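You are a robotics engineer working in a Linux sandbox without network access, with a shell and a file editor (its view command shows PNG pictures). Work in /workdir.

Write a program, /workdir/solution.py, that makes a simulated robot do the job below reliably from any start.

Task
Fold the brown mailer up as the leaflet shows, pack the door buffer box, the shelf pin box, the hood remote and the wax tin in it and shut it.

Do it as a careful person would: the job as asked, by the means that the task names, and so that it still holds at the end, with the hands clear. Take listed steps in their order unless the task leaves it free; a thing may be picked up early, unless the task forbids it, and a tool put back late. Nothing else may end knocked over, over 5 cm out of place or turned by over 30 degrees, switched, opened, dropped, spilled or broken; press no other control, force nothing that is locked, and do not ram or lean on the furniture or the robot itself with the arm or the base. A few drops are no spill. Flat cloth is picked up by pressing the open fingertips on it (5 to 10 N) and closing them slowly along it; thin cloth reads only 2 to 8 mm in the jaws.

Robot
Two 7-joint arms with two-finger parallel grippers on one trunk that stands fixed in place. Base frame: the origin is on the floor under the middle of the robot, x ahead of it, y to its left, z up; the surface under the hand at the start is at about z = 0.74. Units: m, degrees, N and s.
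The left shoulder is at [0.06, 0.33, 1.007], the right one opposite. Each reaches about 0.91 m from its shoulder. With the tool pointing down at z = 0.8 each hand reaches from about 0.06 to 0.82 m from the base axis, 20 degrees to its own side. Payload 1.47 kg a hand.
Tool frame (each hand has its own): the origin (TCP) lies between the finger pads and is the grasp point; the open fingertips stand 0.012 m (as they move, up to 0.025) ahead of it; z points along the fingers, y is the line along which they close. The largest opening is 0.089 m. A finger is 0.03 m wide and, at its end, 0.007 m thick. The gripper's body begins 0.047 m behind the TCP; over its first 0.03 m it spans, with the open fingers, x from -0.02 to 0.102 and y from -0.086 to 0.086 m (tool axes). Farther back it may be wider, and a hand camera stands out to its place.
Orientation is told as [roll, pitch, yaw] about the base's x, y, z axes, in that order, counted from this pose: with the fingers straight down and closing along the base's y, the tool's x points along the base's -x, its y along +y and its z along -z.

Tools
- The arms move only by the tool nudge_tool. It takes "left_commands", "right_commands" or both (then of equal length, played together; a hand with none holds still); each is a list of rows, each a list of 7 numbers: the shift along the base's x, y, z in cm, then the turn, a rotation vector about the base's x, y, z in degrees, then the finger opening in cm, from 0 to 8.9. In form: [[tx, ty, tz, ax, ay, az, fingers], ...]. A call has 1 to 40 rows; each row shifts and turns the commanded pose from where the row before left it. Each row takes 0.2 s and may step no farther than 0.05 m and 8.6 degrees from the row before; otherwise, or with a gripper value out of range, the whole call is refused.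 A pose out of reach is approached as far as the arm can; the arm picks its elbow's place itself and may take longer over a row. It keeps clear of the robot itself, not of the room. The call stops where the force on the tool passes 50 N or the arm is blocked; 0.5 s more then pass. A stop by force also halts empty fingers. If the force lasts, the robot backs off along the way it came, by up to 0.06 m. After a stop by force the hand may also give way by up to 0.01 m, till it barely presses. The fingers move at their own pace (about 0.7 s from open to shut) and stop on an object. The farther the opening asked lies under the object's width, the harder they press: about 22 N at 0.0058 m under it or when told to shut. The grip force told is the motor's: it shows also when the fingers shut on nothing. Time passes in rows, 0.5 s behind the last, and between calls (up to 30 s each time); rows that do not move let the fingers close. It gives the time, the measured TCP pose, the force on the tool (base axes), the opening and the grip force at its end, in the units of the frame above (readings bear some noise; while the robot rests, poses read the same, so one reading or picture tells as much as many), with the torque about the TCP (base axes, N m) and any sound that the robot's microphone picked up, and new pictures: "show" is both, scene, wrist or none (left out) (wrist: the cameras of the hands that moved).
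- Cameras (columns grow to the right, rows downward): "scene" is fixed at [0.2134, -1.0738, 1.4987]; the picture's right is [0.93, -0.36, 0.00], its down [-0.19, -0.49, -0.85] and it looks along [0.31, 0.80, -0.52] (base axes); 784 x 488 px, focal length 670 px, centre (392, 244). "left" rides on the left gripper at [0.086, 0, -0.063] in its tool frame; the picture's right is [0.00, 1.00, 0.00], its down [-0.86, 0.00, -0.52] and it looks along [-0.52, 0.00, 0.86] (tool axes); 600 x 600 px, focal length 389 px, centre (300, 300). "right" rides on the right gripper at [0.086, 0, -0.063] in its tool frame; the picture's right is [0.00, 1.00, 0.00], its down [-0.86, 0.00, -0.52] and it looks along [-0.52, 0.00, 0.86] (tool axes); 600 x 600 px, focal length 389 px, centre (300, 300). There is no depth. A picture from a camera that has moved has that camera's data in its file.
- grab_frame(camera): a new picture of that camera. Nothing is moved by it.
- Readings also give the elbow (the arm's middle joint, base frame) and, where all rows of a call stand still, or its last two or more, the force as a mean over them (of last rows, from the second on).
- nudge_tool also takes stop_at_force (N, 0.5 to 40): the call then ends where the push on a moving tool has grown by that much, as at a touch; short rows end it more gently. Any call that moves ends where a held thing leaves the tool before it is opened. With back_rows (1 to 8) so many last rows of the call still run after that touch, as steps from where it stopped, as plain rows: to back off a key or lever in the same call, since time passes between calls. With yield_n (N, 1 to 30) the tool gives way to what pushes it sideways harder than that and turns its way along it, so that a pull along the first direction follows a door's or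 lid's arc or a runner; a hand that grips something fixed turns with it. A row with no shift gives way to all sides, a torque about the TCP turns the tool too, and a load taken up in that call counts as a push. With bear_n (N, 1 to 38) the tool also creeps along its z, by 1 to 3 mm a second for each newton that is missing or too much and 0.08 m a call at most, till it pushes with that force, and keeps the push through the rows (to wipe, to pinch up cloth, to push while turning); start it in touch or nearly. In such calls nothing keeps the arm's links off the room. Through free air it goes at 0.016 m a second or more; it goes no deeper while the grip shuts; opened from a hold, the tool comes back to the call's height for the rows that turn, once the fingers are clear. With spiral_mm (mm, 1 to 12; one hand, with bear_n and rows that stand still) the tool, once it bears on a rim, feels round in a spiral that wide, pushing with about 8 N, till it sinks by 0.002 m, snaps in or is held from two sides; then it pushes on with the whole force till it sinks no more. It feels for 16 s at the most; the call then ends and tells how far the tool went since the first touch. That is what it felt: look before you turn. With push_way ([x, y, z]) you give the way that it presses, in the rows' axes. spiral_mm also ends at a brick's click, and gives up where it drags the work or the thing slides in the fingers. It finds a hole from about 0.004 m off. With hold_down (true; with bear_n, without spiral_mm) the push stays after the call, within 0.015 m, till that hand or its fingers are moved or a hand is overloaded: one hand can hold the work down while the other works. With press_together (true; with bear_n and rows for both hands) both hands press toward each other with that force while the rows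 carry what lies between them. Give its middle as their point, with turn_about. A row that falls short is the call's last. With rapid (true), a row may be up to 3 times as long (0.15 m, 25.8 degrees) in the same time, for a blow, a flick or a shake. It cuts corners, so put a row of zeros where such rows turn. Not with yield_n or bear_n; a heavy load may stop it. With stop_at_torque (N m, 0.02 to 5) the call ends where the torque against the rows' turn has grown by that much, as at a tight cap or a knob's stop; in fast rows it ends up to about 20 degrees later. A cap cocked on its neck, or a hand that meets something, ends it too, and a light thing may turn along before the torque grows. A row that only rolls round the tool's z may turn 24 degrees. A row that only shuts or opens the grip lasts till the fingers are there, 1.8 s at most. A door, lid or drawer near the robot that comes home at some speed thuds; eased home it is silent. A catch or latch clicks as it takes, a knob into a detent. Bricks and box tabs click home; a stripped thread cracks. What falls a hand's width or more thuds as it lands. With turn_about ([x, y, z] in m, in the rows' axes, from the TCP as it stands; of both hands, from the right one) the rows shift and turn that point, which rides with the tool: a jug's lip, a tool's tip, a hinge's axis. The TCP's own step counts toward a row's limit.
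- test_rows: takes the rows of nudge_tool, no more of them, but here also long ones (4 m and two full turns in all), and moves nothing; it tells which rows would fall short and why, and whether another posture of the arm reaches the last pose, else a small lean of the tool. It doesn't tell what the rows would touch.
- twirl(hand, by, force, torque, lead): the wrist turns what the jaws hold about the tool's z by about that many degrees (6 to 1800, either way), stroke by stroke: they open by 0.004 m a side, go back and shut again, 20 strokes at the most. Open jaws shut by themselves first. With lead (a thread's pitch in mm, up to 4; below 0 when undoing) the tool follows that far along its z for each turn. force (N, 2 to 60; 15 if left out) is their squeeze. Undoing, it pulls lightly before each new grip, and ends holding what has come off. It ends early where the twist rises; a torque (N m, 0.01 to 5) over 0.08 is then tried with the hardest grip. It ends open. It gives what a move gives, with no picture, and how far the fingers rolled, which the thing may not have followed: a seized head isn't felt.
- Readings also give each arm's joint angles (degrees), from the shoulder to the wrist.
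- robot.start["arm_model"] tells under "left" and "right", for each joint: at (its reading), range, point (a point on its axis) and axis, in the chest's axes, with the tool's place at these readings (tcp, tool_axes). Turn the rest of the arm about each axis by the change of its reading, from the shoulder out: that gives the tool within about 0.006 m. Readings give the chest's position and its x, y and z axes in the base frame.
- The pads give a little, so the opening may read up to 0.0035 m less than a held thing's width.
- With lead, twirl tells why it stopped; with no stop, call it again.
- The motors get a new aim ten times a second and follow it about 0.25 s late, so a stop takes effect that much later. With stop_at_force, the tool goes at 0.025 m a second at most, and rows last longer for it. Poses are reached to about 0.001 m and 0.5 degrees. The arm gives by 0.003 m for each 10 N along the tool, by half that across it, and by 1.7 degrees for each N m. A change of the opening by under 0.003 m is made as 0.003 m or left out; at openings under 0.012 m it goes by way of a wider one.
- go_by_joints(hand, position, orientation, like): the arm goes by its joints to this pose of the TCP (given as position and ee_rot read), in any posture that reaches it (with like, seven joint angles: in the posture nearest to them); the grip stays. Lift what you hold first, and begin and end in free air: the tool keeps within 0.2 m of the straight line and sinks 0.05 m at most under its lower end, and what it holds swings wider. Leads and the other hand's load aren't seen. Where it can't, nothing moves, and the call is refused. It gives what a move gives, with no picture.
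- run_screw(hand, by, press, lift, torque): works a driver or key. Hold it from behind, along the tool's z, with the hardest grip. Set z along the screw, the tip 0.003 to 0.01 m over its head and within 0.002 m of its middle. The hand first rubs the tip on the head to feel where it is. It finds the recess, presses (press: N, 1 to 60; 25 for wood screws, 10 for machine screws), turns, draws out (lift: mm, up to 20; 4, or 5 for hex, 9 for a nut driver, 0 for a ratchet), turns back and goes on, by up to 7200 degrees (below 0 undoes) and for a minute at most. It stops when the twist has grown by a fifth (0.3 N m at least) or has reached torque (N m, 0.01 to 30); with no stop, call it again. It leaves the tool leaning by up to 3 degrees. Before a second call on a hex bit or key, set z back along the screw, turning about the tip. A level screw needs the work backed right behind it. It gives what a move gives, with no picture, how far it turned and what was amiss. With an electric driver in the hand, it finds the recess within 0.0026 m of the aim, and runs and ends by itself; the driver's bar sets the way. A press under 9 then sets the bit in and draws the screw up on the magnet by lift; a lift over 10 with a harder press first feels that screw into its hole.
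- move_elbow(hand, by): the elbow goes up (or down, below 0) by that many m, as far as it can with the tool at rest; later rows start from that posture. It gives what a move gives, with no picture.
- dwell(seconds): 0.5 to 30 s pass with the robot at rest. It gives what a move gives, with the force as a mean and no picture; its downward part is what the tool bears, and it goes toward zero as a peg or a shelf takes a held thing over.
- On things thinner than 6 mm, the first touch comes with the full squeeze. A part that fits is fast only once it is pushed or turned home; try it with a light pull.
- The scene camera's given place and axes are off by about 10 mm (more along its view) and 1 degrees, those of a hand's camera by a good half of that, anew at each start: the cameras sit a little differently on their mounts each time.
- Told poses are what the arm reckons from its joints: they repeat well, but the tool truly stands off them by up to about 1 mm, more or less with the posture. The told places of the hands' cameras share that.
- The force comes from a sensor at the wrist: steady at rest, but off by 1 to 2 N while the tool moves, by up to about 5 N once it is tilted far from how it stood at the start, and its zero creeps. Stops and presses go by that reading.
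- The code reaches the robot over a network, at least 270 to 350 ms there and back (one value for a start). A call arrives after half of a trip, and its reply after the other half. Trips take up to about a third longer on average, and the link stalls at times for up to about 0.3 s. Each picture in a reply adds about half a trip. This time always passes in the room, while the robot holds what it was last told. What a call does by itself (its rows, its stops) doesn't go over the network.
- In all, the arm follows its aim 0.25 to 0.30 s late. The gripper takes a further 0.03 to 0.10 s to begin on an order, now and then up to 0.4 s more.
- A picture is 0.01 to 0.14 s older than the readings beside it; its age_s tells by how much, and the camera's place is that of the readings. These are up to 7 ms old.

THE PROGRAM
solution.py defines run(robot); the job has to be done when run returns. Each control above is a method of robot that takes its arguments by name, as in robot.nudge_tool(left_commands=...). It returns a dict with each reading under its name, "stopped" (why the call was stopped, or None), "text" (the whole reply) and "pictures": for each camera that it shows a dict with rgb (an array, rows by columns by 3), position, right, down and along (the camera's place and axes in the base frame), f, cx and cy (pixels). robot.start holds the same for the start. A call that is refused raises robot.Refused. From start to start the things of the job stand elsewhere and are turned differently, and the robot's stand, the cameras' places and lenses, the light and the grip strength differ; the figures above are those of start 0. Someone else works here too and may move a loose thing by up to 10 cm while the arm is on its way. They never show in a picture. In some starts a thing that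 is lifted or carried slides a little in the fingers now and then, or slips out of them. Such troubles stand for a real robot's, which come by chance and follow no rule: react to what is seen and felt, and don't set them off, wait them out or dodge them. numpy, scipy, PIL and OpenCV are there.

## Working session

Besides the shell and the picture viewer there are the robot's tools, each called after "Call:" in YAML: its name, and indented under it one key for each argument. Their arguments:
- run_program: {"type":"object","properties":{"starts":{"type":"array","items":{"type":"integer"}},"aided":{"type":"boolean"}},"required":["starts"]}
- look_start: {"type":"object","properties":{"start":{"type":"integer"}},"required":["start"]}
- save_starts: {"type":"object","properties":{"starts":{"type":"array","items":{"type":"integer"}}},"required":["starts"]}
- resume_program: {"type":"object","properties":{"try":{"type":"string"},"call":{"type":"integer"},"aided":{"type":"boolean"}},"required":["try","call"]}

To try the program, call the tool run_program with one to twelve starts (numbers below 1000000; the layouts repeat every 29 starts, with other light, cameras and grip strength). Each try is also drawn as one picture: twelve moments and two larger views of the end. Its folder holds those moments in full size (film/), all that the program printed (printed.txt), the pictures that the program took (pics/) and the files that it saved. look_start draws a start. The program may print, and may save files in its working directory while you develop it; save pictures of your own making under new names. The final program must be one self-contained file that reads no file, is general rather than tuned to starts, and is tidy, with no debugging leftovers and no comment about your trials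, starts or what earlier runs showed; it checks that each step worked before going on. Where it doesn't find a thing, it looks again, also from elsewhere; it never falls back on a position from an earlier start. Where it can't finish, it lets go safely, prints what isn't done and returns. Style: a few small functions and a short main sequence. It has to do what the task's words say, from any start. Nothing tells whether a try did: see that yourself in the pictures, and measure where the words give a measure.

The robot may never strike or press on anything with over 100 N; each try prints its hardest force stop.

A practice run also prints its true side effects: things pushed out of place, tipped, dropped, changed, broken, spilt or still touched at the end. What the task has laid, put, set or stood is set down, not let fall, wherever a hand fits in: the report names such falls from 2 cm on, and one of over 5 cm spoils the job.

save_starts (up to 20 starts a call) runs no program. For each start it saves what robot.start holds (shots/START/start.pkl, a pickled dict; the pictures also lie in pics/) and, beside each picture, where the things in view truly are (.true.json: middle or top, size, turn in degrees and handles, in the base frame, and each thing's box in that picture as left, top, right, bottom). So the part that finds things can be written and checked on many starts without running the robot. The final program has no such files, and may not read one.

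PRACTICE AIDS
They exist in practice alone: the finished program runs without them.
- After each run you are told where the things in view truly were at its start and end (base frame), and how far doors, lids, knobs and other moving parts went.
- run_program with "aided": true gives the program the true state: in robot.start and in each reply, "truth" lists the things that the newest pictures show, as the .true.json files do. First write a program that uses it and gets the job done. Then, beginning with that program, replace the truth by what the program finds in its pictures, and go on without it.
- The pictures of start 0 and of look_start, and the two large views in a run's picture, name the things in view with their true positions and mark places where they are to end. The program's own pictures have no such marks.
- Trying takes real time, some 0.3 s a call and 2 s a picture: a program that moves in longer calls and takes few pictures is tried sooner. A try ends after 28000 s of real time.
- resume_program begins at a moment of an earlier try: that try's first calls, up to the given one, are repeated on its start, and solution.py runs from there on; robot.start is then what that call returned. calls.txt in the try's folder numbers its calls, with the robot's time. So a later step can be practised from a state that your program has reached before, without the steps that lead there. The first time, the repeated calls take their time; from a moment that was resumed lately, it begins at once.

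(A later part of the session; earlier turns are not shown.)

Call:
run_program:
  starts: [712,713,714,715,716,717,718,719,720,721,722,723]

```text
start 712: the program ran to its end; ended at 1231 s after 462 calls; force stops 0; side effects: none; picture: runs/099_start712/film.png
truly, at the start (base frame, m): brown mailer middle [0.562, 0.023, 0.741], turned -72.0 degrees; door buffer box middle [0.764, -0.176, 0.748], turned 61.0 degrees; brown mailer inside top [0.566, 0.025, 0.743], turned -72.0 degrees; shelf pin box middle [0.61, 0.279, 0.749], turned -60.0 degrees; hood remote middle [0.669, -0.3, 0.748], turned 103.0 degrees; wax tin middle [0.808, 0.278, 0.749], turned -30.0 degrees; brown mailer right front ear middle [0.514, -0.119, 0.741], turned to -0.0 degrees (shut 90.0, open 0.0); brown mailer left inner wall middle [0.501, 0.213, 0.741], turned to 0.0 degrees (shut 90.0, open 0.0); brown mailer left wall top middle [0.511, 0.18, 0.741], turned to 0.0 degrees (shut 90.0, open 0.0); brown mailer left front ear middle [0.44, 0.112, 0.741], turned to -0.0 degrees (shut 90.0, open 0.0); brown mailer front wall middle [0.476, -0.004, 0.741], turned to 0.0 degrees (shut 90.0, open 0.0); brown mailer left outer wall middle [0.522, 0.147, 0.741], turned to -0.0 degrees (shut 90.0, open 0.0); brown mailer right wall top middle [0.612, -0.133, 0.741], turned to 0.0 degrees (shut 90.0, open 0.0); brown mailer right outer wall middle [0.602, -0.1, 0.741], turned to -0.0 degrees (shut 90.0, open 0.0); brown mailer right inner wall middle [0.623, -0.166, 0.741], turned to 0.0 degrees (shut 90.0, open 0.0); brown mailer left back ear middle [0.61, 0.166, 0.741], turned to 0.0 degrees (shut 90.0, open 0.0)
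truly, at the end (base frame, m): brown mailer middle [0.517, -0.003, 0.741], turned -89.0 degrees; brown mailer right wall top middle [0.518, -0.098, 0.804], turned to 93.6 degrees (shut 90.0, open 0.0); brown mailer right outer wall middle [0.518, -0.102, 0.773], turned to 89.6 degrees (shut 90.0, open 0.0); brown mailer right lid wing middle [0.518, -0.091, 0.78], turned to 89.0 degrees (shut 90.0, open 0.0); brown mailer right inner wall middle [0.518, -0.095, 0.773], turned to 85.7 degrees (shut 90.0, open 0.0); brown mailer lid middle [0.518, -0.003, 0.803], turned to 90.5 degrees (shut 90.0, open 0.0); brown mailer left wall top middle [0.516, 0.092, 0.804], turned to 93.4 degrees (shut 90.0, open 0.0); brown mailer tuck flap middle [0.461, -0.004, 0.774], turned to 89.1 degrees (shut 90.0, open 0.0); brown mailer front wall middle [0.458, -0.004, 0.773], turned to 89.5 degrees (shut 90.0, open 0.0); brown mailer back wall middle [0.575, -0.003, 0.773], turned to 90.8 degrees (shut 90.0, open 0.0); brown mailer left lid wing middle [0.517, 0.084, 0.78], turned to 89.8 degrees (shut 90.0, open 0.0); brown mailer left outer wall middle [0.516, 0.095, 0.773], turned to 89.6 degrees (shut 90.0, open 0.0); brown mailer left inner wall middle [0.516, 0.088, 0.773], turned to 86.0 degrees (shut 90.0, open 0.0)
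truly, parts that move: brown mailer right front ear turns from 90 (shut) to 0 (open) degrees: -0 at the start, -1.4 to 132.9 on the way, 89.5 at the end; brown mailer left inner wall turns from 90 (shut) to 0 (open) degrees: 0 at the start, 0 to 108.4 on the way, 86 at the end; brown mailer left wall top turns from 90 (shut) to 0 (open) degrees: 0 at the start, -0.1 to 99.4 on the way, 93.4 at the end; brown mailer left front ear turns from 90 (shut) to 0 (open) degrees: -0 at the start, -1.4 to 137.3 on the way, 89.5 at the end; brown mailer front wall turns from 90 (shut) to 0 (open) degrees: 0 at the start, 0 to 135.3 on the way, 89.5 at the end; brown mailer left outer wall turns from 90 (shut) to 0 (open) degrees: -0 at the start, -0.1 to 90.4 on the way, 89.6 at the end; brown mailer right wall top turns from 90 (shut) to 0 (open) degrees: 0 at the start, -0.7 to 98.2 on the way, 93.6 at the end; brown mailer right outer wall turns from 90 (shut) to 0 (open) degrees: -0 at the start, -0.1 to 90.4 on the way, 89.6 at the end
The mailer is folded, packed and shut.

start 713: the program ran to its end; ended at 1228 s after 483 calls; force stops 0; side effects: none; picture: runs/099_start713/film.png
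truly, at the start (base frame, m): brown mailer middle [0.547, -0.216, 0.741], turned -76.0 degrees; door buffer box middle [0.802, -0.386, 0.748], turned 34.0 degrees; brown mailer inside top [0.551, -0.215, 0.743], turned -76.0 degrees; shelf pin box middle [0.544, 0.235, 0.749], turned 167.0 degrees; hood remote middle [0.62, -0.505, 0.748], turned 174.0 degrees; wax tin middle [0.713, 0.023, 0.749], turned 47.0 degrees; brown mailer left inner wall middle [0.499, -0.023, 0.741], turned to 0.0 degrees (shut 90.0, open 0.0); brown mailer left wall top middle [0.508, -0.056, 0.741], turned to 0.0 degrees (shut 90.0, open 0.0); brown mailer left outer wall middle [0.516, -0.09, 0.741], turned to -0.0 degrees (shut 90.0, open 0.0); brown mailer left front ear middle [0.432, -0.12, 0.741], turned to -0.0 degrees (shut 90.0, open 0.0); brown mailer right front ear middle [0.49, -0.355, 0.741], turned to -0.0 degrees (shut 90.0, open 0.0); brown mailer left back ear middle [0.605, -0.077, 0.741], turned to 0.0 degrees (shut 90.0, open 0.0); brown mailer right wall top middle [0.587, -0.376, 0.741], turned to 0.0 degrees (shut 90.0, open 0.0); brown mailer right outer wall middle [0.578, -0.342, 0.741], turned to -0.0 degrees (shut 90.0, open 0.0); brown mailer front wall middle [0.46, -0.237, 0.741], turned to 0.0 degrees (shut 90.0, open 0.0); brown mailer right inner wall middle [0.595, -0.409, 0.741], turned to 0.0 degrees (shut 90.0, open 0.0)
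truly, at the end (base frame, m): brown mailer right wall top middle [0.485, -0.159, 0.804], turned to 93.0 degrees (shut 90.0, open 0.0); brown mailer right outer wall middle [0.485, -0.162, 0.773], turned to 89.6 degrees (shut 90.0, open 0.0); brown mailer right lid wing middle [0.485, -0.151, 0.779], turned to 89.0 degrees (shut 90.0, open 0.0); brown mailer right inner wall middle [0.485, -0.155, 0.773], turned to 86.4 degrees (shut 90.0, open 0.0); brown mailer left wall top middle [0.488, 0.031, 0.804], turned to 93.7 degrees (shut 90.0, open 0.0); brown mailer lid middle [0.486, -0.064, 0.802], turned to 90.9 degrees (shut 90.0, open 0.0); brown mailer tuck flap middle [0.43, -0.063, 0.772], turned to 88.7 degrees (shut 90.0, open 0.0); brown mailer front wall middle [0.427, -0.063, 0.773], turned to 89.2 degrees (shut 90.0, open 0.0); brown mailer left outer wall middle [0.488, 0.035, 0.773], turned to 89.6 degrees (shut 90.0, open 0.0); brown mailer left lid wing middle [0.488, 0.024, 0.779], turned to 89.0 degrees (shut 90.0, open 0.0); brown mailer back wall middle [0.544, -0.065, 0.773], turned to 91.2 degrees (shut 90.0, open 0.0); brown mailer left inner wall middle [0.487, 0.028, 0.773], turned to 85.6 degrees (shut 90.0, open 0.0)
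truly, parts that move: brown mailer left inner wall turns from 90 (shut) to 0 (open) degrees: 0 at the start, 0 to 108.6 on the way, 85.6 at the end; brown mailer left wall top turns from 90 (shut) to 0 (open) degrees: 0 at the start, -0.1 to 99.4 on the way, 93.7 at the end; brown mailer left outer wall turns from 90 (shut) to 0 (open) degrees: -0 at the start, -0.1 to 90.4 on the way, 89.6 at the end; brown mailer left front ear turns from 90 (shut) to 0 (open) degrees: -0 at the start, -1.8 to 139.5 on the way, 89.5 at the end; brown mailer right front ear turns from 90 (shut) to 0 (open) degrees: -0 at the start, -1.7 to 135.5 on the way, 89.5 at the end; brown mailer left back ear turns from 90 (shut) to 0 (open) degrees: 0 at the start, -2.3 to 135.2 on the way, 89.5 at the end; brown mailer right wall top turns from 90 (shut) to 0 (open) degrees: 0 at the start, -0.9 to 98.5 on the way, 93 at the end; brown mailer right outer wall turns from 90 (shut) to 0 (open) degrees: -0 at the start, -0 to 90.4 on the way, 89.6 at the end
The mailer is folded, packed and shut.

start 714: the program ran to its end; ended at 1324 s after 511 calls; force stops 0; side effects: none; picture: runs/099_start714/film.png
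truly, at the start (base frame, m): brown mailer middle [0.571, -0.023, 0.741], turned -108.0 degrees; door buffer box middle [0.865, -0.226, 0.748], turned -99.0 degrees; brown mailer inside top [0.575, -0.024, 0.743], turned -108.0 degrees; shelf pin box middle [0.531, 0.276, 0.749], turned 168.0 degrees; hood remote middle [0.458, -0.359, 0.748], turned -60.0 degrees; wax tin middle [0.804, 0.167, 0.749], turned -153.0 degrees; brown mailer right inner wall middle [0.508, -0.212, 0.741], turned to 0.0 degrees (shut 90.0, open 0.0); brown mailer right wall top middle [0.519, -0.18, 0.741], turned to 0.0 degrees (shut 90.0, open 0.0); brown mailer right back ear middle [0.617, -0.166, 0.741], turned to 0.0 degrees (shut 90.0, open 0.0); brown mailer left front ear middle [0.525, 0.12, 0.741], turned to -0.0 degrees (shut 90.0, open 0.0); brown mailer right outer wall middle [0.53, -0.146, 0.741], turned to -0.0 degrees (shut 90.0, open 0.0); brown mailer right lid wing middle [0.707, -0.185, 0.741], turned to 0.0 degrees (shut 90.0, open 0.0); brown mailer left inner wall middle [0.634, 0.166, 0.741], turned to 0.0 degrees (shut 90.0, open 0.0); brown mailer left wall top middle [0.623, 0.133, 0.741], turned to 0.0 degrees (shut 90.0, open 0.0); brown mailer left outer wall middle [0.612, 0.1, 0.741], turned to -0.0 degrees (shut 90.0, open 0.0); brown mailer right front ear middle [0.448, -0.11, 0.741], turned to -0.0 degrees (shut 90.0, open 0.0)
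truly, at the end (base frame, m): brown mailer right wall top middle [0.497, -0.119, 0.804], turned to 92.9 degrees (shut 90.0, open 0.0); brown mailer right outer wall middle [0.497, -0.122, 0.773], turned to 89.6 degrees (shut 90.0, open 0.0); brown mailer right lid wing middle [0.498, -0.111, 0.779], turned to 89.0 degrees (shut 90.0, open 0.0); brown mailer right inner wall middle [0.497, -0.115, 0.773], turned to 86.5 degrees (shut 90.0, open 0.0); brown mailer lid middle [0.499, -0.024, 0.802], turned to 91.5 degrees (shut 90.0, open 0.0); brown mailer left wall top middle [0.501, 0.071, 0.805], turned to 89.2 degrees (shut 90.0, open 0.0); brown mailer front wall middle [0.439, -0.023, 0.773], turned to 89.5 degrees (shut 90.0, open 0.0); brown mailer tuck flap middle [0.442, -0.023, 0.772], turned to 88.1 degrees (shut 90.0, open 0.0); brown mailer back wall middle [0.557, -0.025, 0.773], turned to 90.8 degrees (shut 90.0, open 0.0); brown mailer left outer wall middle [0.501, 0.075, 0.773], turned to 89.6 degrees (shut 90.0, open 0.0); brown mailer left lid wing middle [0.501, 0.063, 0.779], turned to 89.1 degrees (shut 90.0, open 0.0); brown mailer left inner wall middle [0.501, 0.067, 0.774], turned to 90.2 degrees (shut 90.0, open 0.0)
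truly, parts that move: brown mailer right inner wall turns from 90 (shut) to 0 (open) degrees: 0 at the start, 0 to 108.6 on the way, 86.5 at the end; brown mailer right wall top turns from 90 (shut) to 0 (open) degrees: 0 at the start, -0.8 to 98.1 on the way, 92.9 at the end; brown mailer right back ear turns from 90 (shut) to 0 (open) degrees: 0 at the start, -1.4 to 131.4 on the way, 89.5 at the end; brown mailer left front ear turns from 90 (shut) to 0 (open) degrees: -0 at the start, -0.8 to 135.5 on the way, 89.5 at the end; brown mailer right outer wall turns from 90 (shut) to 0 (open) degrees: -0 at the start, -0 to 90.4 on the way, 89.6 at the end; brown mailer right lid wing turns from 90 (shut) to 0 (open) degrees: 0 at the start, -1.1 to 161.2 on the way, 89 at the end; brown mailer left inner wall turns from 90 (shut) to 0 (open) degrees: 0 at the start, 0 to 108.1 on the way, 90.2 at the end; brown mailer left wall top turns from 90 (shut) to 0 (open) degrees: 0 at the start, -0.7 to 98.2 on the way, 89.2 at the end
The mailer is folded, packed and shut.

start 715: the program ran to its end; ended at 1186 s after 463 calls; force stops 0; side effects: none; picture: runs/099_start715/film.png
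truly, at the start (base frame, m): brown mailer middle [0.516, 0.009, 0.741], turned -106.0 degrees; door buffer box middle [0.564, -0.283, 0.748], turned -31.0 degrees; brown mailer inside top [0.52, 0.008, 0.743], turned -106.0 degrees; shelf pin box middle [0.519, 0.371, 0.749], turned -179.0 degrees; hood remote middle [0.832, -0.191, 0.748], turned -49.0 degrees; wax tin middle [0.588, 0.299, 0.749], turned 160.0 degrees; brown mailer right outer wall middle [0.481, -0.116, 0.741], turned to -0.0 degrees (shut 90.0, open 0.0); brown mailer right wall top middle [0.472, -0.15, 0.741], turned to 0.0 degrees (shut 90.0, open 0.0); brown mailer right front ear middle [0.398, -0.083, 0.741], turned to -0.0 degrees (shut 90.0, open 0.0); brown mailer right inner wall middle [0.463, -0.183, 0.741], turned to 0.0 degrees (shut 90.0, open 0.0); brown mailer right back ear middle [0.57, -0.132, 0.741], turned to 0.0 degrees (shut 90.0, open 0.0); brown mailer left front ear middle [0.463, 0.15, 0.741], turned to -0.0 degrees (shut 90.0, open 0.0); brown mailer front wall middle [0.43, 0.033, 0.741], turned to 0.0 degrees (shut 90.0, open 0.0); brown mailer left outer wall middle [0.552, 0.134, 0.741], turned to -0.0 degrees (shut 90.0, open 0.0); brown mailer left wall top middle [0.561, 0.168, 0.741], turned to 0.0 degrees (shut 90.0, open 0.0); brown mailer back wall middle [0.604, -0.015, 0.741], turned to -0.0 degrees (shut 90.0, open 0.0)
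truly, at the end (base frame, m): brown mailer right wall top middle [0.482, -0.087, 0.804], turned to 93.2 degrees (shut 90.0, open 0.0); brown mailer right outer wall middle [0.482, -0.09, 0.773], turned to 89.6 degrees (shut 90.0, open 0.0); brown mailer right lid wing middle [0.483, -0.079, 0.779], turned to 89.0 degrees (shut 90.0, open 0.0); brown mailer right inner wall middle [0.482, -0.083, 0.773], turned to 86.1 degrees (shut 90.0, open 0.0); brown mailer lid middle [0.485, 0.008, 0.803], turned to 90.7 degrees (shut 90.0, open 0.0); brown mailer left wall top middle [0.488, 0.103, 0.805], turned to 89.1 degrees (shut 90.0, open 0.0); brown mailer tuck flap middle [0.428, 0.01, 0.773], turned to 88.9 degrees (shut 90.0, open 0.0); brown mailer front wall middle [0.425, 0.01, 0.773], turned to 89.4 degrees (shut 90.0, open 0.0); brown mailer back wall middle [0.543, 0.006, 0.773], turned to 91.0 degrees (shut 90.0, open 0.0); brown mailer left lid wing middle [0.488, 0.095, 0.779], turned to 89.0 degrees (shut 90.0, open 0.0); brown mailer left outer wall middle [0.488, 0.106, 0.773], turned to 89.6 degrees (shut 90.0, open 0.0); brown mailer left inner wall middle [0.487, 0.099, 0.774], turned to 90.2 degrees (shut 90.0, open 0.0)
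truly, parts that move: brown mailer right outer wall turns from 90 (shut) to 0 (open) degrees: -0 at the start, -0.2 to 90.4 on the way, 89.6 at the end; brown mailer right wall top turns from 90 (shut) to 0 (open) degrees: 0 at the start, -0.5 to 99 on the way, 93.2 at the end; brown mailer right front ear turns from 90 (shut) to 0 (open) degrees: -0 at the start, -1.3 to 137.4 on the way, 89.5 at the end; brown mailer right inner wall turns from 90 (shut) to 0 (open) degrees: 0 at the start, 0 to 108.9 on the way, 86.1 at the end; brown mailer right back ear turns from 90 (shut) to 0 (open) degrees: 0 at the start, -1.1 to 132.6 on the way, 89.5 at the end; brown mailer left front ear turns from 90 (shut) to 0 (open) degrees: -0 at the start, -1.3 to 134.3 on the way, 89.5 at the end; brown mailer front wall turns from 90 (shut) to 0 (open) degrees: 0 at the start, 0 to 135.3 on the way, 89.4 at the end; brown mailer left outer wall turns from 90 (shut) to 0 (open) degrees: -0 at the start, -0 to 90.4 on the way, 89.6 at the end
The mailer is folded, packed and shut.

start 716: the program ran to its end; ended at 1273 s after 505 calls; force stops 0; side effects: none; picture: runs/099_start716/film.png
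truly, at the start (base frame, m): brown mailer middle [0.572, 0.03, 0.741], turned -57.0 degrees; door buffer box middle [0.594, -0.308, 0.748], turned 4.0 degrees; brown mailer inside top [0.575, 0.032, 0.743], turned -57.0 degrees; shelf pin box middle [0.724, 0.306, 0.749], turned -48.0 degrees; hood remote middle [0.764, -0.203, 0.748], turned -152.0 degrees; wax tin middle [0.575, 0.267, 0.749], turned 145.0 degrees; brown mailer left inner wall middle [0.464, 0.198, 0.741], turned to 0.0 degrees (shut 90.0, open 0.0); brown mailer left wall top middle [0.483, 0.169, 0.741], turned to 0.0 degrees (shut 90.0, open 0.0); brown mailer right front ear middle [0.562, -0.12, 0.741], turned to -0.0 degrees (shut 90.0, open 0.0); brown mailer left outer wall middle [0.502, 0.139, 0.741], turned to -0.0 degrees (shut 90.0, open 0.0); brown mailer left back ear middle [0.581, 0.18, 0.741], turned to 0.0 degrees (shut 90.0, open 0.0); brown mailer left front ear middle [0.431, 0.084, 0.741], turned to -0.0 degrees (shut 90.0, open 0.0); brown mailer right inner wall middle [0.679, -0.138, 0.741], turned to 0.0 degrees (shut 90.0, open 0.0); brown mailer right wall top middle [0.66, -0.109, 0.741], turned to 0.0 degrees (shut 90.0, open 0.0); brown mailer right outer wall middle [0.642, -0.08, 0.741], turned to -0.0 degrees (shut 90.0, open 0.0); brown mailer front wall middle [0.496, -0.019, 0.741], turned to 0.0 degrees (shut 90.0, open 0.0)
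truly, at the end (base frame, m): brown mailer right wall top middle [0.494, -0.064, 0.804], turned to 93.5 degrees (shut 90.0, open 0.0); brown mailer right lid wing middle [0.492, -0.056, 0.784], turned to 89.5 degrees (shut 90.0, open 0.0); brown mailer right outer wall middle [0.494, -0.067, 0.773], turned to 89.6 degrees (shut 90.0, open 0.0); brown mailer lid middle [0.492, 0.031, 0.807], turned to 86.1 degrees (shut 90.0, open 0.0); brown mailer left wall top middle [0.49, 0.127, 0.804], turned to 92.3 degrees (shut 90.0, open 0.0); brown mailer tuck flap middle [0.436, 0.03, 0.782], turned to 93.4 degrees (shut 90.0, open 0.0); brown mailer front wall middle [0.433, 0.03, 0.773], turned to 89.3 degrees (shut 90.0, open 0.0); brown mailer left lid wing middle [0.489, 0.119, 0.784], turned to 88.9 degrees (shut 90.0, open 0.0); brown mailer back wall middle [0.55, 0.033, 0.773], turned to 91.2 degrees (shut 90.0, open 0.0); brown mailer left outer wall middle [0.49, 0.13, 0.773], turned to 89.6 degrees (shut 90.0, open 0.0)
truly, parts that move: brown mailer left inner wall turns from 90 (shut) to 0 (open) degrees: 0 at the start, 0 to 108.3 on the way, 87 at the end; brown mailer left wall top turns from 90 (shut) to 0 (open) degrees: 0 at the start, -0.7 to 98.2 on the way, 92.3 at the end; brown mailer right front ear turns from 90 (shut) to 0 (open) degrees: -0 at the start, -2.7 to 137.2 on the way, 89.5 at the end; brown mailer left outer wall turns from 90 (shut) to 0 (open) degrees: -0 at the start, -0 to 90.4 on the way, 89.6 at the end; brown mailer left back ear turns from 90 (shut) to 0 (open) degrees: 0 at the start, -2.4 to 135.2 on the way, 89.5 at the end; brown mailer left front ear turns from 90 (shut) to 0 (open) degrees: -0 at the start, -2.7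 to 134.3 on the way, 89.5 at the end; brown mailer right inner wall turns from 90 (shut) to 0 (open) degrees: 0 at the start, 0 to 108.8 on the way, 85.9 at the end; brown mailer right wall top turns from 90 (shut) to 0 (open) degrees: 0 at the start, -0.8 to 98.9 on the way, 93.5 at the end
The mailer is folded, packed and shut.

start 717: the program ran to its end; ended at 1416 s after 543 calls; force stops 4, the hardest at 78 N; side effects: none; picture: runs/099_start717/film.png
truly, at the start (base frame, m): brown mailer middle [0.571, -0.006, 0.741], turned -109.0 degrees; door buffer box middle [0.501, -0.342, 0.748], turned -89.0 degrees; brown mailer inside top [0.575, -0.007, 0.743], turned -109.0 degrees; shelf pin box middle [0.791, 0.192, 0.749], turned -134.0 degrees; hood remote middle [0.632, -0.295, 0.748], turned -77.0 degrees; wax tin middle [0.674, 0.306, 0.749], turned -53.0 degrees; brown mailer left front ear middle [0.527, 0.138, 0.741], turned to -0.0 degrees (shut 90.0, open 0.0); brown mailer front wall middle [0.486, 0.024, 0.741], turned to 0.0 degrees (shut 90.0, open 0.0); brown mailer left outer wall middle [0.614, 0.117, 0.741], turned to -0.0 degrees (shut 90.0, open 0.0); brown mailer left wall top middle [0.625, 0.15, 0.741], turned to 0.0 degrees (shut 90.0, open 0.0); brown mailer left inner wall middle [0.637, 0.182, 0.741], turned to 0.0 degrees (shut 90.0, open 0.0); brown mailer right front ear middle [0.447, -0.09, 0.741], turned to -0.0 degrees (shut 90.0, open 0.0); brown mailer right inner wall middle [0.505, -0.193, 0.741], turned to 0.0 degrees (shut 90.0, open 0.0); brown mailer right wall top middle [0.516, -0.161, 0.741], turned to 0.0 degrees (shut 90.0, open 0.0); brown mailer right outer wall middle [0.528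, -0.128, 0.741], turned to -0.0 degrees (shut 90.0, open 0.0); brown mailer left back ear middle [0.695, 0.079, 0.741], turned to 0.0 degrees (shut 90.0, open 0.0)
truly, at the end (base frame, m): brown mailer middle [0.508, 0.038, 0.741], turned -68.0 degrees; door buffer box middle [0.517, -0.031, 0.751], turned -158.0 degrees; brown mailer inside top [0.512, 0.04, 0.743], turned -68.0 degrees; shelf pin box middle [0.542, 0.039, 0.752], turned 112.0 degrees; hood remote middle [0.471, 0.082, 0.751], turned -68.0 degrees; wax tin middle [0.486, 0.006, 0.752], turned 65.0 degrees; brown mailer left lid wing middle [0.498, 0.137, 0.858], turned to 68.3 degrees (shut 90.0, open 0.0); brown mailer tuck flap middle [0.518, 0.042, 0.917], turned to 79.7 degrees (shut 90.0, open 0.0); brown mailer right lid wing middle [0.572, -0.042, 0.858], turned to 59.5 degrees (shut 90.0, open 0.0); brown mailer lid middle [0.554, 0.057, 0.861], turned to 10.7 degrees (shut 90.0, open 0.0); brown mailer left wall top middle [0.473, 0.127, 0.804], turned to 93.7 degrees (shut 90.0, open 0.0); brown mailer right wall top middle [0.544, -0.05, 0.804], turned to 94.3 degrees (shut 90.0, open 0.0); brown mailer left outer wall middle [0.472, 0.13, 0.773], turned to 89.6 degrees (shut 90.0, open 0.0); brown mailer right outer wall middle [0.545, -0.053, 0.773], turned to 89.6 degrees (shut 90.0, open 0.0); brown mailer left inner wall middle [0.474, 0.123, 0.773], turned to 85.6 degrees (shut 90.0, open 0.0); brown mailer back wall middle [0.563, 0.061, 0.773], turned to 89.7 degrees (shut 90.0, open 0.0)
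truly, parts that move: brown mailer left front ear turns from 90 (shut) to 0 (open) degrees: -0 at the start, -2.3 to 133.2 on the way, 89.5 at the end; brown mailer front wall turns from 90 (shut) to 0 (open) degrees: 0 at the start, 0 to 135.9 on the way, 90.8 at the end; brown mailer left outer wall turns from 90 (shut) to 0 (open) degrees: -0 at the start, -0.1 to 90.4 on the way, 89.6 at the end; brown mailer left wall top turns from 90 (shut) to 0 (open) degrees: 0 at the start, -0.8 to 98.2 on the way, 93.7 at the end; brown mailer left inner wall turns from 90 (shut) to 0 (open) degrees: 0 at the start, 0 to 108.5 on the way, 85.6 at the end; brown mailer right front ear turns from 90 (shut) to 0 (open) degrees: -0 at the start, -2.3 to 136.6 on the way, 89.5 at the end; brown mailer right inner wall turns from 90 (shut) to 0 (open) degrees: 0 at the start, 0 to 108.2 on the way, 85 at the end; brown mailer right wall top turns from 90 (shut) to 0 (open) degrees: 0 at the start, -0.6 to 98.9 on the way, 94.3 at the end
Stopped: shutting the lid did not work. Not done: shutting the lid

start 718: the program ran to its end; ended at 1108 s after 432 calls; force stops 0; side effects: none; picture: runs/099_start718/film.png
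truly, at the start (base frame, m): brown mailer middle [0.552, 0.024, 0.741], turned -120.0 degrees; door buffer box middle [0.594, -0.321, 0.748], turned -137.0 degrees; brown mailer inside top [0.556, 0.022, 0.743], turned -120.0 degrees; shelf pin box middle [0.571, 0.294, 0.749], turned 60.0 degrees; hood remote middle [0.703, -0.27, 0.748], turned 128.0 degrees; wax tin middle [0.712, 0.267, 0.749], turned -151.0 degrees; brown mailer right inner wall middle [0.453, -0.148, 0.741], turned to 0.0 degrees (shut 90.0, open 0.0); brown mailer right wall top middle [0.47, -0.118, 0.741], turned to 0.0 degrees (shut 90.0, open 0.0); brown mailer right outer wall middle [0.487, -0.088, 0.741], turned to -0.0 degrees (shut 90.0, open 0.0); brown mailer left front ear middle [0.536, 0.174, 0.741], turned to -0.0 degrees (shut 90.0, open 0.0); brown mailer right front ear middle [0.414, -0.036, 0.741], turned to -0.0 degrees (shut 90.0, open 0.0); brown mailer right back ear middle [0.569, -0.125, 0.741], turned to 0.0 degrees (shut 90.0, open 0.0); brown mailer front wall middle [0.474, 0.07, 0.741], turned to 0.0 degrees (shut 90.0, open 0.0); brown mailer left outer wall middle [0.617, 0.137, 0.741], turned to -0.0 degrees (shut 90.0, open 0.0); brown mailer left wall top middle [0.635, 0.167, 0.741], turned to 0.0 degrees (shut 90.0, open 0.0); brown mailer left inner wall middle [0.652, 0.197, 0.741], turned to 0.0 degrees (shut 90.0, open 0.0)
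truly, at the end (base frame, m): brown mailer right wall top middle [0.484, -0.069, 0.804], turned to 93.3 degrees (shut 90.0, open 0.0); brown mailer right outer wall middle [0.484, -0.073, 0.773], turned to 89.6 degrees (shut 90.0, open 0.0); brown mailer right lid wing middle [0.485, -0.062, 0.779], turned to 89.0 degrees (shut 90.0, open 0.0); brown mailer right inner wall middle [0.484, -0.066, 0.773], turned to 86.1 degrees (shut 90.0, open 0.0); brown mailer lid middle [0.486, 0.026, 0.802], turned to 90.9 degrees (shut 90.0, open 0.0); brown mailer left wall top middle [0.487, 0.121, 0.804], turned to 92.9 degrees (shut 90.0, open 0.0); brown mailer tuck flap middle [0.429, 0.027, 0.772], turned to 88.7 degrees (shut 90.0, open 0.0); brown mailer front wall middle [0.426, 0.027, 0.773], turned to 89.2 degrees (shut 90.0, open 0.0); brown mailer back wall middle [0.544, 0.025, 0.773], turned to 91.2 degrees (shut 90.0, open 0.0); brown mailer left outer wall middle [0.487, 0.124, 0.773], turned to 89.6 degrees (shut 90.0, open 0.0); brown mailer left lid wing middle [0.487, 0.113, 0.779], turned to 89.4 degrees (shut 90.0, open 0.0); brown mailer left inner wall middle [0.487, 0.117, 0.773], turned to 86.4 degrees (shut 90.0, open 0.0)
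truly, parts that move: brown mailer right inner wall turns from 90 (shut) to 0 (open) degrees: 0 at the start, 0 to 108 on the way, 86.1 at the end; brown mailer right wall top turns from 90 (shut) to 0 (open) degrees: 0 at the start, -0.1 to 98.3 on the way, 93.3 at the end; brown mailer right outer wall turns from 90 (shut) to 0 (open) degrees: -0 at the start, -0 to 90.4 on the way, 89.6 at the end; brown mailer left front ear turns from 90 (shut) to 0 (open) degrees: -0 at the start, -1.8 to 138.7 on the way, 89.5 at the end; brown mailer right front ear turns from 90 (shut) to 0 (open) degrees: -0 at the start, -1.8 to 133.8 on the way, 89.5 at the end; brown mailer right back ear turns from 90 (shut) to 0 (open) degrees: 0 at the start, -1.1 to 131.7 on the way, 89.5 at the end; brown mailer front wall turns from 90 (shut) to 0 (open) degrees: 0 at the start, 0 to 135.6 on the way, 89.2 at the end; brown mailer left outer wall turns from 90 (shut) to 0 (open) degrees: -0 at the start, -0.2 to 90.4 on the way, 89.6 at the end
The mailer is folded, packed and shut.

start 719: the program ran to its end; ended at 1236 s after 464 calls; force stops 0; side effects: none; picture: runs/099_start719/film.png
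truly, at the start (base frame, m): brown mailer middle [0.543, 0.103, 0.741], turned -79.0 degrees; door buffer box middle [0.524, -0.201, 0.748], turned -140.0 degrees; brown mailer inside top [0.547, 0.104, 0.743], turned -79.0 degrees; shelf pin box middle [0.624, 0.334, 0.749], turned 20.0 degrees; hood remote middle [0.763, -0.087, 0.748], turned -176.0 degrees; wax tin middle [0.784, 0.284, 0.749], turned -162.0 degrees; brown mailer right front ear middle [0.477, -0.033, 0.741], turned to -0.0 degrees (shut 90.0, open 0.0); brown mailer right inner wall middle [0.579, -0.093, 0.741], turned to 0.0 degrees (shut 90.0, open 0.0); brown mailer right wall top middle [0.573, -0.059, 0.741], turned to 0.0 degrees (shut 90.0, open 0.0); brown mailer right outer wall middle [0.567, -0.025, 0.741], turned to -0.0 degrees (shut 90.0, open 0.0); brown mailer left front ear middle [0.433, 0.206, 0.741], turned to -0.0 degrees (shut 90.0, open 0.0); brown mailer front wall middle [0.454, 0.086, 0.741], turned to 0.0 degrees (shut 90.0, open 0.0); brown mailer left outer wall middle [0.519, 0.231, 0.741], turned to -0.0 degrees (shut 90.0, open 0.0); brown mailer left wall top middle [0.512, 0.265, 0.741], turned to 0.0 degrees (shut 90.0, open 0.0); brown mailer left inner wall middle [0.506, 0.299, 0.741], turned to 0.0 degrees (shut 90.0, open 0.0); brown mailer right back ear middle [0.653, 0.0, 0.741], turned to 0.0 degrees (shut 90.0, open 0.0)
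truly, at the end (base frame, m): brown mailer middle [0.492, 0.052, 0.741], turned -88.0 degrees; brown mailer right wall top middle [0.495, -0.043, 0.804], turned to 93.8 degrees (shut 90.0, open 0.0); brown mailer right outer wall middle [0.495, -0.046, 0.773], turned to 89.6 degrees (shut 90.0, open 0.0); brown mailer right lid wing middle [0.495, -0.035, 0.779], turned to 89.0 degrees (shut 90.0, open 0.0); brown mailer right inner wall middle [0.495, -0.039, 0.773], turned to 85.6 degrees (shut 90.0, open 0.0); brown mailer lid middle [0.492, 0.052, 0.803], turned to 90.7 degrees (shut 90.0, open 0.0); brown mailer left wall top middle [0.488, 0.147, 0.805], turned to 88.0 degrees (shut 90.0, open 0.0); brown mailer tuck flap middle [0.435, 0.05, 0.773], turned to 88.9 degrees (shut 90.0, open 0.0); brown mailer front wall middle [0.432, 0.05, 0.773], turned to 89.2 degrees (shut 90.0, open 0.0); brown mailer back wall middle [0.55, 0.054, 0.773], turned to 91.1 degrees (shut 90.0, open 0.0); brown mailer left outer wall middle [0.488, 0.151, 0.773], turned to 89.6 degrees (shut 90.0, open 0.0); brown mailer left lid wing middle [0.489, 0.139, 0.779], turned to 90.1 degrees (shut 90.0, open 0.0); brown mailer left inner wall middle [0.488, 0.143, 0.774], turned to 91.3 degrees (shut 90.0, open 0.0)
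truly, parts that move: brown mailer right front ear turns from 90 (shut) to 0 (open) degrees: -0 at the start, -1.4 to 135.9 on the way, 89.5 at the end; brown mailer right inner wall turns from 90 (shut) to 0 (open) degrees: 0 at the start, 0 to 109.3 on the way, 85.6 at the end; brown mailer right wall top turns from 90 (shut) to 0 (open) degrees: 0 at the start, -0.6 to 97.9 on the way, 93.8 at the end; brown mailer right outer wall turns from 90 (shut) to 0 (open) degrees: -0 at the start, -0.2 to 90.4 on the way, 89.6 at the end; brown mailer left front ear turns from 90 (shut) to 0 (open) degrees: -0 at the start, -1.4 to 133.9 on the way, 89.5 at the end; brown mailer front wall turns from 90 (shut) to 0 (open) degrees: 0 at the start, 0 to 135.3 on the way, 89.2 at the end; brown mailer left outer wall turns from 90 (shut) to 0 (open) degrees: -0 at the start, -0 to 90.4 on the way, 89.6 at the end; brown mailer left wall top turns from 90 (shut) to 0 (open) degrees: 0 at the start, -0.7 to 98.1 on the way, 88 at the end
The mailer is folded, packed and shut.

start 720: the program ran to its end; ended at 1400 s after 525 calls; force stops 0; side effects: none; picture: runs/099_start720/film.png
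truly, at the start (base frame, m): brown mailer middle [0.568, -0.081, 0.741], turned -83.0 degrees; door buffer box middle [0.777, -0.347, 0.748], turned 133.0 degrees; brown mailer inside top [0.572, -0.081, 0.743], turned -83.0 degrees; shelf pin box middle [0.437, 0.276, 0.749], turned -94.0 degrees; hood remote middle [0.681, -0.356, 0.748], turned -42.0 degrees; wax tin middle [0.772, 0.178, 0.749], turned -81.0 degrees; brown mailer left front ear middle [0.465, 0.029, 0.741], turned to -0.0 degrees (shut 90.0, open 0.0); brown mailer left inner wall middle [0.544, 0.117, 0.741], turned to 0.0 degrees (shut 90.0, open 0.0); brown mailer left wall top middle [0.548, 0.083, 0.741], turned to 0.0 degrees (shut 90.0, open 0.0); brown mailer left outer wall middle [0.553, 0.048, 0.741], turned to -0.0 degrees (shut 90.0, open 0.0); brown mailer front wall middle [0.478, -0.092, 0.741], turned to 0.0 degrees (shut 90.0, open 0.0); brown mailer left back ear middle [0.642, 0.05, 0.741], turned to 0.0 degrees (shut 90.0, open 0.0); brown mailer back wall middle [0.658, -0.07, 0.741], turned to -0.0 degrees (shut 90.0, open 0.0); brown mailer left lid wing middle [0.734, 0.05, 0.741], turned to 0.0 degrees (shut 90.0, open 0.0); brown mailer right front ear middle [0.494, -0.212, 0.741], turned to -0.0 degrees (shut 90.0, open 0.0); brown mailer lid middle [0.746, -0.06, 0.741], turned to -0.0 degrees (shut 90.0, open 0.0)
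truly, at the end (base frame, m): brown mailer right wall top middle [0.496, -0.159, 0.804], turned to 92.9 degrees (shut 90.0, open 0.0); brown mailer right outer wall middle [0.496, -0.163, 0.773], turned to 89.6 degrees (shut 90.0, open 0.0); brown mailer right lid wing middle [0.496, -0.151, 0.779], turned to 89.0 degrees (shut 90.0, open 0.0); brown mailer right inner wall middle [0.496, -0.155, 0.773], turned to 86.4 degrees (shut 90.0, open 0.0); brown mailer lid middle [0.494, -0.064, 0.802], turned to 91.3 degrees (shut 90.0, open 0.0); brown mailer left wall top middle [0.49, 0.031, 0.804], turned to 91.9 degrees (shut 90.0, open 0.0); brown mailer front wall middle [0.434, -0.066, 0.773], turned to 89.4 degrees (shut 90.0, open 0.0); brown mailer tuck flap middle [0.437, -0.066, 0.772], turned to 88.3 degrees (shut 90.0, open 0.0); brown mailer back wall middle [0.552, -0.062, 0.773], turned to 91.0 degrees (shut 90.0, open 0.0); brown mailer left outer wall middle [0.49, 0.034, 0.773], turned to 89.6 degrees (shut 90.0, open 0.0); brown mailer left lid wing middle [0.491, 0.023, 0.779], turned to 89.6 degrees (shut 90.0, open 0.0); brown mailer left inner wall middle [0.491, 0.027, 0.773], turned to 87.5 degrees (shut 90.0, open 0.0)
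truly, parts that move: brown mailer left front ear turns from 90 (shut) to 0 (open) degrees: -0 at the start, -2.4 to 135.3 on the way, 89.5 at the end; brown mailer left inner wall turns from 90 (shut) to 0 (open) degrees: 0 at the start, 0 to 108.4 on the way, 87.5 at the end; brown mailer left wall top turns from 90 (shut) to 0 (open) degrees: 0 at the start, -0.8 to 98.3 on the way, 91.9 at the end; brown mailer left outer wall turns from 90 (shut) to 0 (open) degrees: -0 at the start, -0 to 90.4 on the way, 89.6 at the end; brown mailer front wall turns from 90 (shut) to 0 (open) degrees: 0 at the start, 0 to 136 on the way, 89.4 at the end; brown mailer left back ear turns from 90 (shut) to 0 (open) degrees: 0 at the start, -2.6 to 133 on the way, 89.5 at the end; brown mailer back wall turns from 90 (shut) to 0 (open) degrees: -0 at the start, -0 to 91 on the way, 91 at the end; brown mailer left lid wing turns from 90 (shut) to 0 (open) degrees: 0 at the start, 0 to 166.2 on the way, 89.6 at the end
The mailer is folded, packed and shut.

start 721: the program ran to its end; ended at 2200 s after 784 calls; force stops 0; side effects: none; picture: runs/099_start721/film.png
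truly, at the start (base frame, m): brown mailer middle [0.648, 0.06, 0.741], turned 92.0 degrees; door buffer box middle [0.532, -0.242, 0.748], turned -153.0 degrees; brown mailer inside top [0.644, 0.06, 0.743], turned 92.0 degrees; shelf pin box middle [0.495, 0.293, 0.749], turned 57.0 degrees; hood remote middle [0.737, -0.273, 0.748], turned -176.0 degrees; wax tin middle [0.809, 0.214, 0.749], turned 173.0 degrees; brown mailer right lid wing middle [0.465, 0.165, 0.741], turned to 0.0 degrees (shut 90.0, open 0.0); brown mailer right back ear middle [0.555, 0.178, 0.741], turned to 0.0 degrees (shut 90.0, open 0.0); brown mailer lid middle [0.468, 0.054, 0.741], turned to -0.0 degrees (shut 90.0, open 0.0); brown mailer tuck flap middle [0.383, 0.052, 0.741], turned to -0.0 degrees (shut 90.0, open 0.0); brown mailer back wall middle [0.557, 0.057, 0.741], turned to -0.0 degrees (shut 90.0, open 0.0); brown mailer right outer wall middle [0.644, 0.19, 0.741], turned to -0.0 degrees (shut 90.0, open 0.0); brown mailer right wall top middle [0.643, 0.224, 0.741], turned to 0.0 degrees (shut 90.0, open 0.0); brown mailer right inner wall middle [0.642, 0.259, 0.741], turned to 0.0 degrees (shut 90.0, open 0.0); brown mailer left lid wing middle [0.471, -0.056, 0.741], turned to 0.0 degrees (shut 90.0, open 0.0); brown mailer left back ear middle [0.562, -0.064, 0.741], turned to 0.0 degrees (shut 90.0, open 0.0)
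truly, at the end (base frame, m): brown mailer middle [0.536, -0.059, 0.741], turned -87.0 degrees; brown mailer right wall top middle [0.541, -0.154, 0.804], turned to 93.4 degrees (shut 90.0, open 0.0); brown mailer right lid wing middle [0.537, -0.146, 0.791], turned to 89.6 degrees (shut 90.0, open 0.0); brown mailer right outer wall middle [0.541, -0.157, 0.773], turned to 89.6 degrees (shut 90.0, open 0.0); brown mailer right inner wall middle [0.541, -0.15, 0.773], turned to 85.9 degrees (shut 90.0, open 0.0); brown mailer lid middle [0.537, -0.059, 0.814], turned to 79.8 degrees (shut 90.0, open 0.0); brown mailer tuck flap middle [0.481, -0.061, 0.795], turned to 98.4 degrees (shut 90.0, open 0.0); brown mailer left wall top middle [0.532, 0.036, 0.804], turned to 92.6 degrees (shut 90.0, open 0.0); brown mailer front wall middle [0.477, -0.062, 0.773], turned to 90.0 degrees (shut 90.0, open 0.0); brown mailer back wall middle [0.595, -0.056, 0.773], turned to 91.0 degrees (shut 90.0, open 0.0); brown mailer left lid wing middle [0.529, 0.028, 0.791], turned to 88.8 degrees (shut 90.0, open 0.0); brown mailer left outer wall middle [0.532, 0.04, 0.773], turned to 89.6 degrees (shut 90.0, open 0.0)
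truly, parts that move: brown mailer right lid wing turns from 90 (shut) to 0 (open) degrees: 0 at the start, -1.6 to 165.7 on the way, 89.6 at the end; brown mailer right back ear turns from 90 (shut) to 0 (open) degrees: 0 at the start, -1 to 131.9 on the way, 89.5 at the end; brown mailer lid turns from 90 (shut) to 0 (open) degrees: -0 at the start, -2.3 to 81.8 on the way, 79.8 at the end; brown mailer tuck flap turns from 90 (shut) to 0 (open) degrees: -0 at the start, -0.8 to 110.5 on the way, 98.4 at the end; brown mailer back wall turns from 90 (shut) to 0 (open) degrees: -0 at the start, -0 to 91.1 on the way, 91 at the end; brown mailer right outer wall turns from 90 (shut) to 0 (open) degrees: -0 at the start, -0 to 91 on the way, 89.6 at the end; brown mailer right wall top turns from 90 (shut) to 0 (open) degrees: 0 at the start, -0.7 to 98.3 on the way, 93.4 at the end; brown mailer right inner wall turns from 90 (shut) to 0 (open) degrees: 0 at the start, 0 to 108.9 on the way, 85.9 at the end
Stopped: shutting the lid did not work. Not done: shutting the lid

start 722: the program ran to its end; ended at 1320 s after 528 calls; force stops 0; side effects: none; picture: runs/099_start722/film.png
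truly, at the start (base frame, m): brown mailer middle [0.53, 0.056, 0.741], turned -77.0 degrees; door buffer box middle [0.623, -0.245, 0.748], turned -118.0 degrees; brown mailer inside top [0.533, 0.057, 0.743], turned -77.0 degrees; shelf pin box middle [0.587, 0.337, 0.749], turned -146.0 degrees; hood remote middle [0.802, -0.159, 0.748], turned -133.0 degrees; wax tin middle [0.763, 0.301, 0.749], turned -136.0 degrees; brown mailer left inner wall middle [0.484, 0.25, 0.741], turned to 0.0 degrees (shut 90.0, open 0.0); brown mailer left wall top middle [0.492, 0.217, 0.741], turned to 0.0 degrees (shut 90.0, open 0.0); brown mailer left outer wall middle [0.5, 0.183, 0.741], turned to -0.0 degrees (shut 90.0, open 0.0); brown mailer left front ear middle [0.415, 0.154, 0.741], turned to -0.0 degrees (shut 90.0, open 0.0); brown mailer right front ear middle [0.47, -0.082, 0.741], turned to -0.0 degrees (shut 90.0, open 0.0); brown mailer left back ear middle [0.589, 0.195, 0.741], turned to 0.0 degrees (shut 90.0, open 0.0); brown mailer right wall top middle [0.567, -0.104, 0.741], turned to 0.0 degrees (shut 90.0, open 0.0); brown mailer right outer wall middle [0.559, -0.07, 0.741], turned to -0.0 degrees (shut 90.0, open 0.0); brown mailer right inner wall middle [0.575, -0.137, 0.741], turned to 0.0 degrees (shut 90.0, open 0.0); brown mailer front wall middle [0.442, 0.036, 0.741], turned to 0.0 degrees (shut 90.0, open 0.0)
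truly, at the end (base frame, m): brown mailer middle [0.489, 0.048, 0.741], turned -89.0 degrees; brown mailer right wall top middle [0.49, -0.047, 0.804], turned to 93.9 degrees (shut 90.0, open 0.0); brown mailer right outer wall middle [0.49, -0.05, 0.773], turned to 89.6 degrees (shut 90.0, open 0.0); brown mailer right lid wing middle [0.491, -0.039, 0.779], turned to 89.0 degrees (shut 90.0, open 0.0); brown mailer right inner wall middle [0.49, -0.043, 0.773], turned to 85.4 degrees (shut 90.0, open 0.0); brown mailer left wall top middle [0.488, 0.143, 0.804], turned to 92.9 degrees (shut 90.0, open 0.0); brown mailer lid middle [0.489, 0.048, 0.802], turned to 91.1 degrees (shut 90.0, open 0.0); brown mailer front wall middle [0.43, 0.047, 0.773], turned to 89.2 degrees (shut 90.0, open 0.0); brown mailer tuck flap middle [0.433, 0.047, 0.772], turned to 88.5 degrees (shut 90.0, open 0.0); brown mailer left outer wall middle [0.488, 0.147, 0.773], turned to 89.6 degrees (shut 90.0, open 0.0); brown mailer left lid wing middle [0.488, 0.135, 0.779], turned to 89.0 degrees (shut 90.0, open 0.0); brown mailer back wall middle [0.547, 0.049, 0.773], turned to 91.2 degrees (shut 90.0, open 0.0); brown mailer left inner wall middle [0.488, 0.139, 0.773], turned to 86.5 degrees (shut 90.0, open 0.0)
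truly, parts that move: brown mailer left inner wall turns from 90 (shut) to 0 (open) degrees: 0 at the start, 0 to 108 on the way, 86.5 at the end; brown mailer left wall top turns from 90 (shut) to 0 (open) degrees: 0 at the start, -0.1 to 99 on the way, 92.9 at the end; brown mailer left outer wall turns from 90 (shut) to 0 (open) degrees: -0 at the start, -0 to 90.4 on the way, 89.6 at the end; brown mailer left front ear turns from 90 (shut) to 0 (open) degrees: -0 at the start, -2.5 to 140.7 on the way, 89.5 at the end; brown mailer right front ear turns from 90 (shut) to 0 (open) degrees: -0 at the start, -2.5 to 131.7 on the way, 89.5 at the end; brown mailer left back ear turns from 90 (shut) to 0 (open) degrees: 0 at the start, -2.3 to 136.1 on the way, 89.5 at the end; brown mailer right wall top turns from 90 (shut) to 0 (open) degrees: 0 at the start, -0.7 to 98.3 on the way, 93.9 at the end; brown mailer right outer wall turns from 90 (shut) to 0 (open) degrees: -0 at the start, -0 to 90.4 on the way, 89.6 at the end
The mailer is folded, packed and shut.

start 723: the program ran to its end; ended at 1309 s after 499 calls; force stops 0; side effects: none; picture: runs/099_start723/film.png
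truly, at the start (base frame, m): brown mailer middle [0.533, -0.064, 0.741], turned -119.0 degrees; door buffer box middle [0.783, -0.355, 0.748], turned -150.0 degrees; brown mailer inside top [0.536, -0.066, 0.743], turned -119.0 degrees; shelf pin box middle [0.704, 0.214, 0.749], turned 128.0 degrees; hood remote middle [0.664, -0.431, 0.748], turned -109.0 degrees; wax tin middle [0.536, 0.231, 0.749], turned -60.0 degrees; brown mailer right lid wing middle [0.636, -0.248, 0.741], turned to 0.0 degrees (shut 90.0, open 0.0); brown mailer right back ear middle [0.551, -0.213, 0.741], turned to 0.0 degrees (shut 90.0, open 0.0); brown mailer left front ear middle [0.514, 0.085, 0.741], turned to -0.0 degrees (shut 90.0, open 0.0); brown mailer front wall middle [0.454, -0.02, 0.741], turned to 0.0 degrees (shut 90.0, open 0.0); brown mailer right inner wall middle [0.435, -0.238, 0.741], turned to 0.0 degrees (shut 90.0, open 0.0); brown mailer right wall top middle [0.452, -0.208, 0.741], turned to 0.0 degrees (shut 90.0, open 0.0); brown mailer right outer wall middle [0.469, -0.177, 0.741], turned to -0.0 degrees (shut 90.0, open 0.0); brown mailer left outer wall middle [0.596, 0.05, 0.741], turned to -0.0 degrees (shut 90.0, open 0.0); brown mailer left wall top middle [0.613, 0.08, 0.741], turned to 0.0 degrees (shut 90.0, open 0.0); brown mailer lid middle [0.689, -0.152, 0.741], turned to -0.0 degrees (shut 90.0, open 0.0)
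truly, at the end (base frame, m): brown mailer right wall top middle [0.489, -0.157, 0.804], turned to 92.9 degrees (shut 90.0, open 0.0); brown mailer right outer wall middle [0.488, -0.161, 0.773], turned to 89.6 degrees (shut 90.0, open 0.0); brown mailer right lid wing middle [0.489, -0.15, 0.779], turned to 89.0 degrees (shut 90.0, open 0.0); brown mailer right inner wall middle [0.489, -0.154, 0.773], turned to 86.4 degrees (shut 90.0, open 0.0); brown mailer lid middle [0.491, -0.062, 0.802], turned to 91.1 degrees (shut 90.0, open 0.0); brown mailer left wall top middle [0.494, 0.033, 0.805], turned to 89.9 degrees (shut 90.0, open 0.0); brown mailer front wall middle [0.432, -0.061, 0.773], turned to 89.2 degrees (shut 90.0, open 0.0); brown mailer tuck flap middle [0.435, -0.061, 0.772], turned to 88.5 degrees (shut 90.0, open 0.0); brown mailer back wall middle [0.549, -0.064, 0.773], turned to 91.2 degrees (shut 90.0, open 0.0); brown mailer left outer wall middle [0.494, 0.036, 0.773], turned to 89.6 degrees (shut 90.0, open 0.0); brown mailer left lid wing middle [0.494, 0.025, 0.779], turned to 89.1 degrees (shut 90.0, open 0.0); brown mailer left inner wall middle [0.494, 0.029, 0.774], turned to 89.4 degrees (shut 90.0, open 0.0)
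truly, parts that move: brown mailer right lid wing turns from 90 (shut) to 0 (open) degrees: 0 at the start, -1.1 to 166.9 on the way, 89 at the end; brown mailer right back ear turns from 90 (shut) to 0 (open) degrees: 0 at the start, -1 to 133 on the way, 89.5 at the end; brown mailer left front ear turns from 90 (shut) to 0 (open) degrees: -0 at the start, -2 to 134.5 on the way, 89.5 at the end; brown mailer front wall turns from 90 (shut) to 0 (open) degrees: 0 at the start, 0 to 135.8 on the way, 89.2 at the end; brown mailer right inner wall turns from 90 (shut) to 0 (open) degrees: 0 at the start, 0 to 108.6 on the way, 86.4 at the end; brown mailer right wall top turns from 90 (shut) to 0 (open) degrees: 0 at the start, -0.7 to 99 on the way, 92.9 at the end; brown mailer right outer wall turns from 90 (shut) to 0 (open) degrees: -0 at the start, -0.1 to 90.7 on the way, 89.6 at the end; brown mailer left outer wall turns from 90 (shut) to 0 (open) degrees: -0 at the start, -0.1 to 90.4 on the way, 89.6 at the end
The mailer is folded, packed and shut.
```

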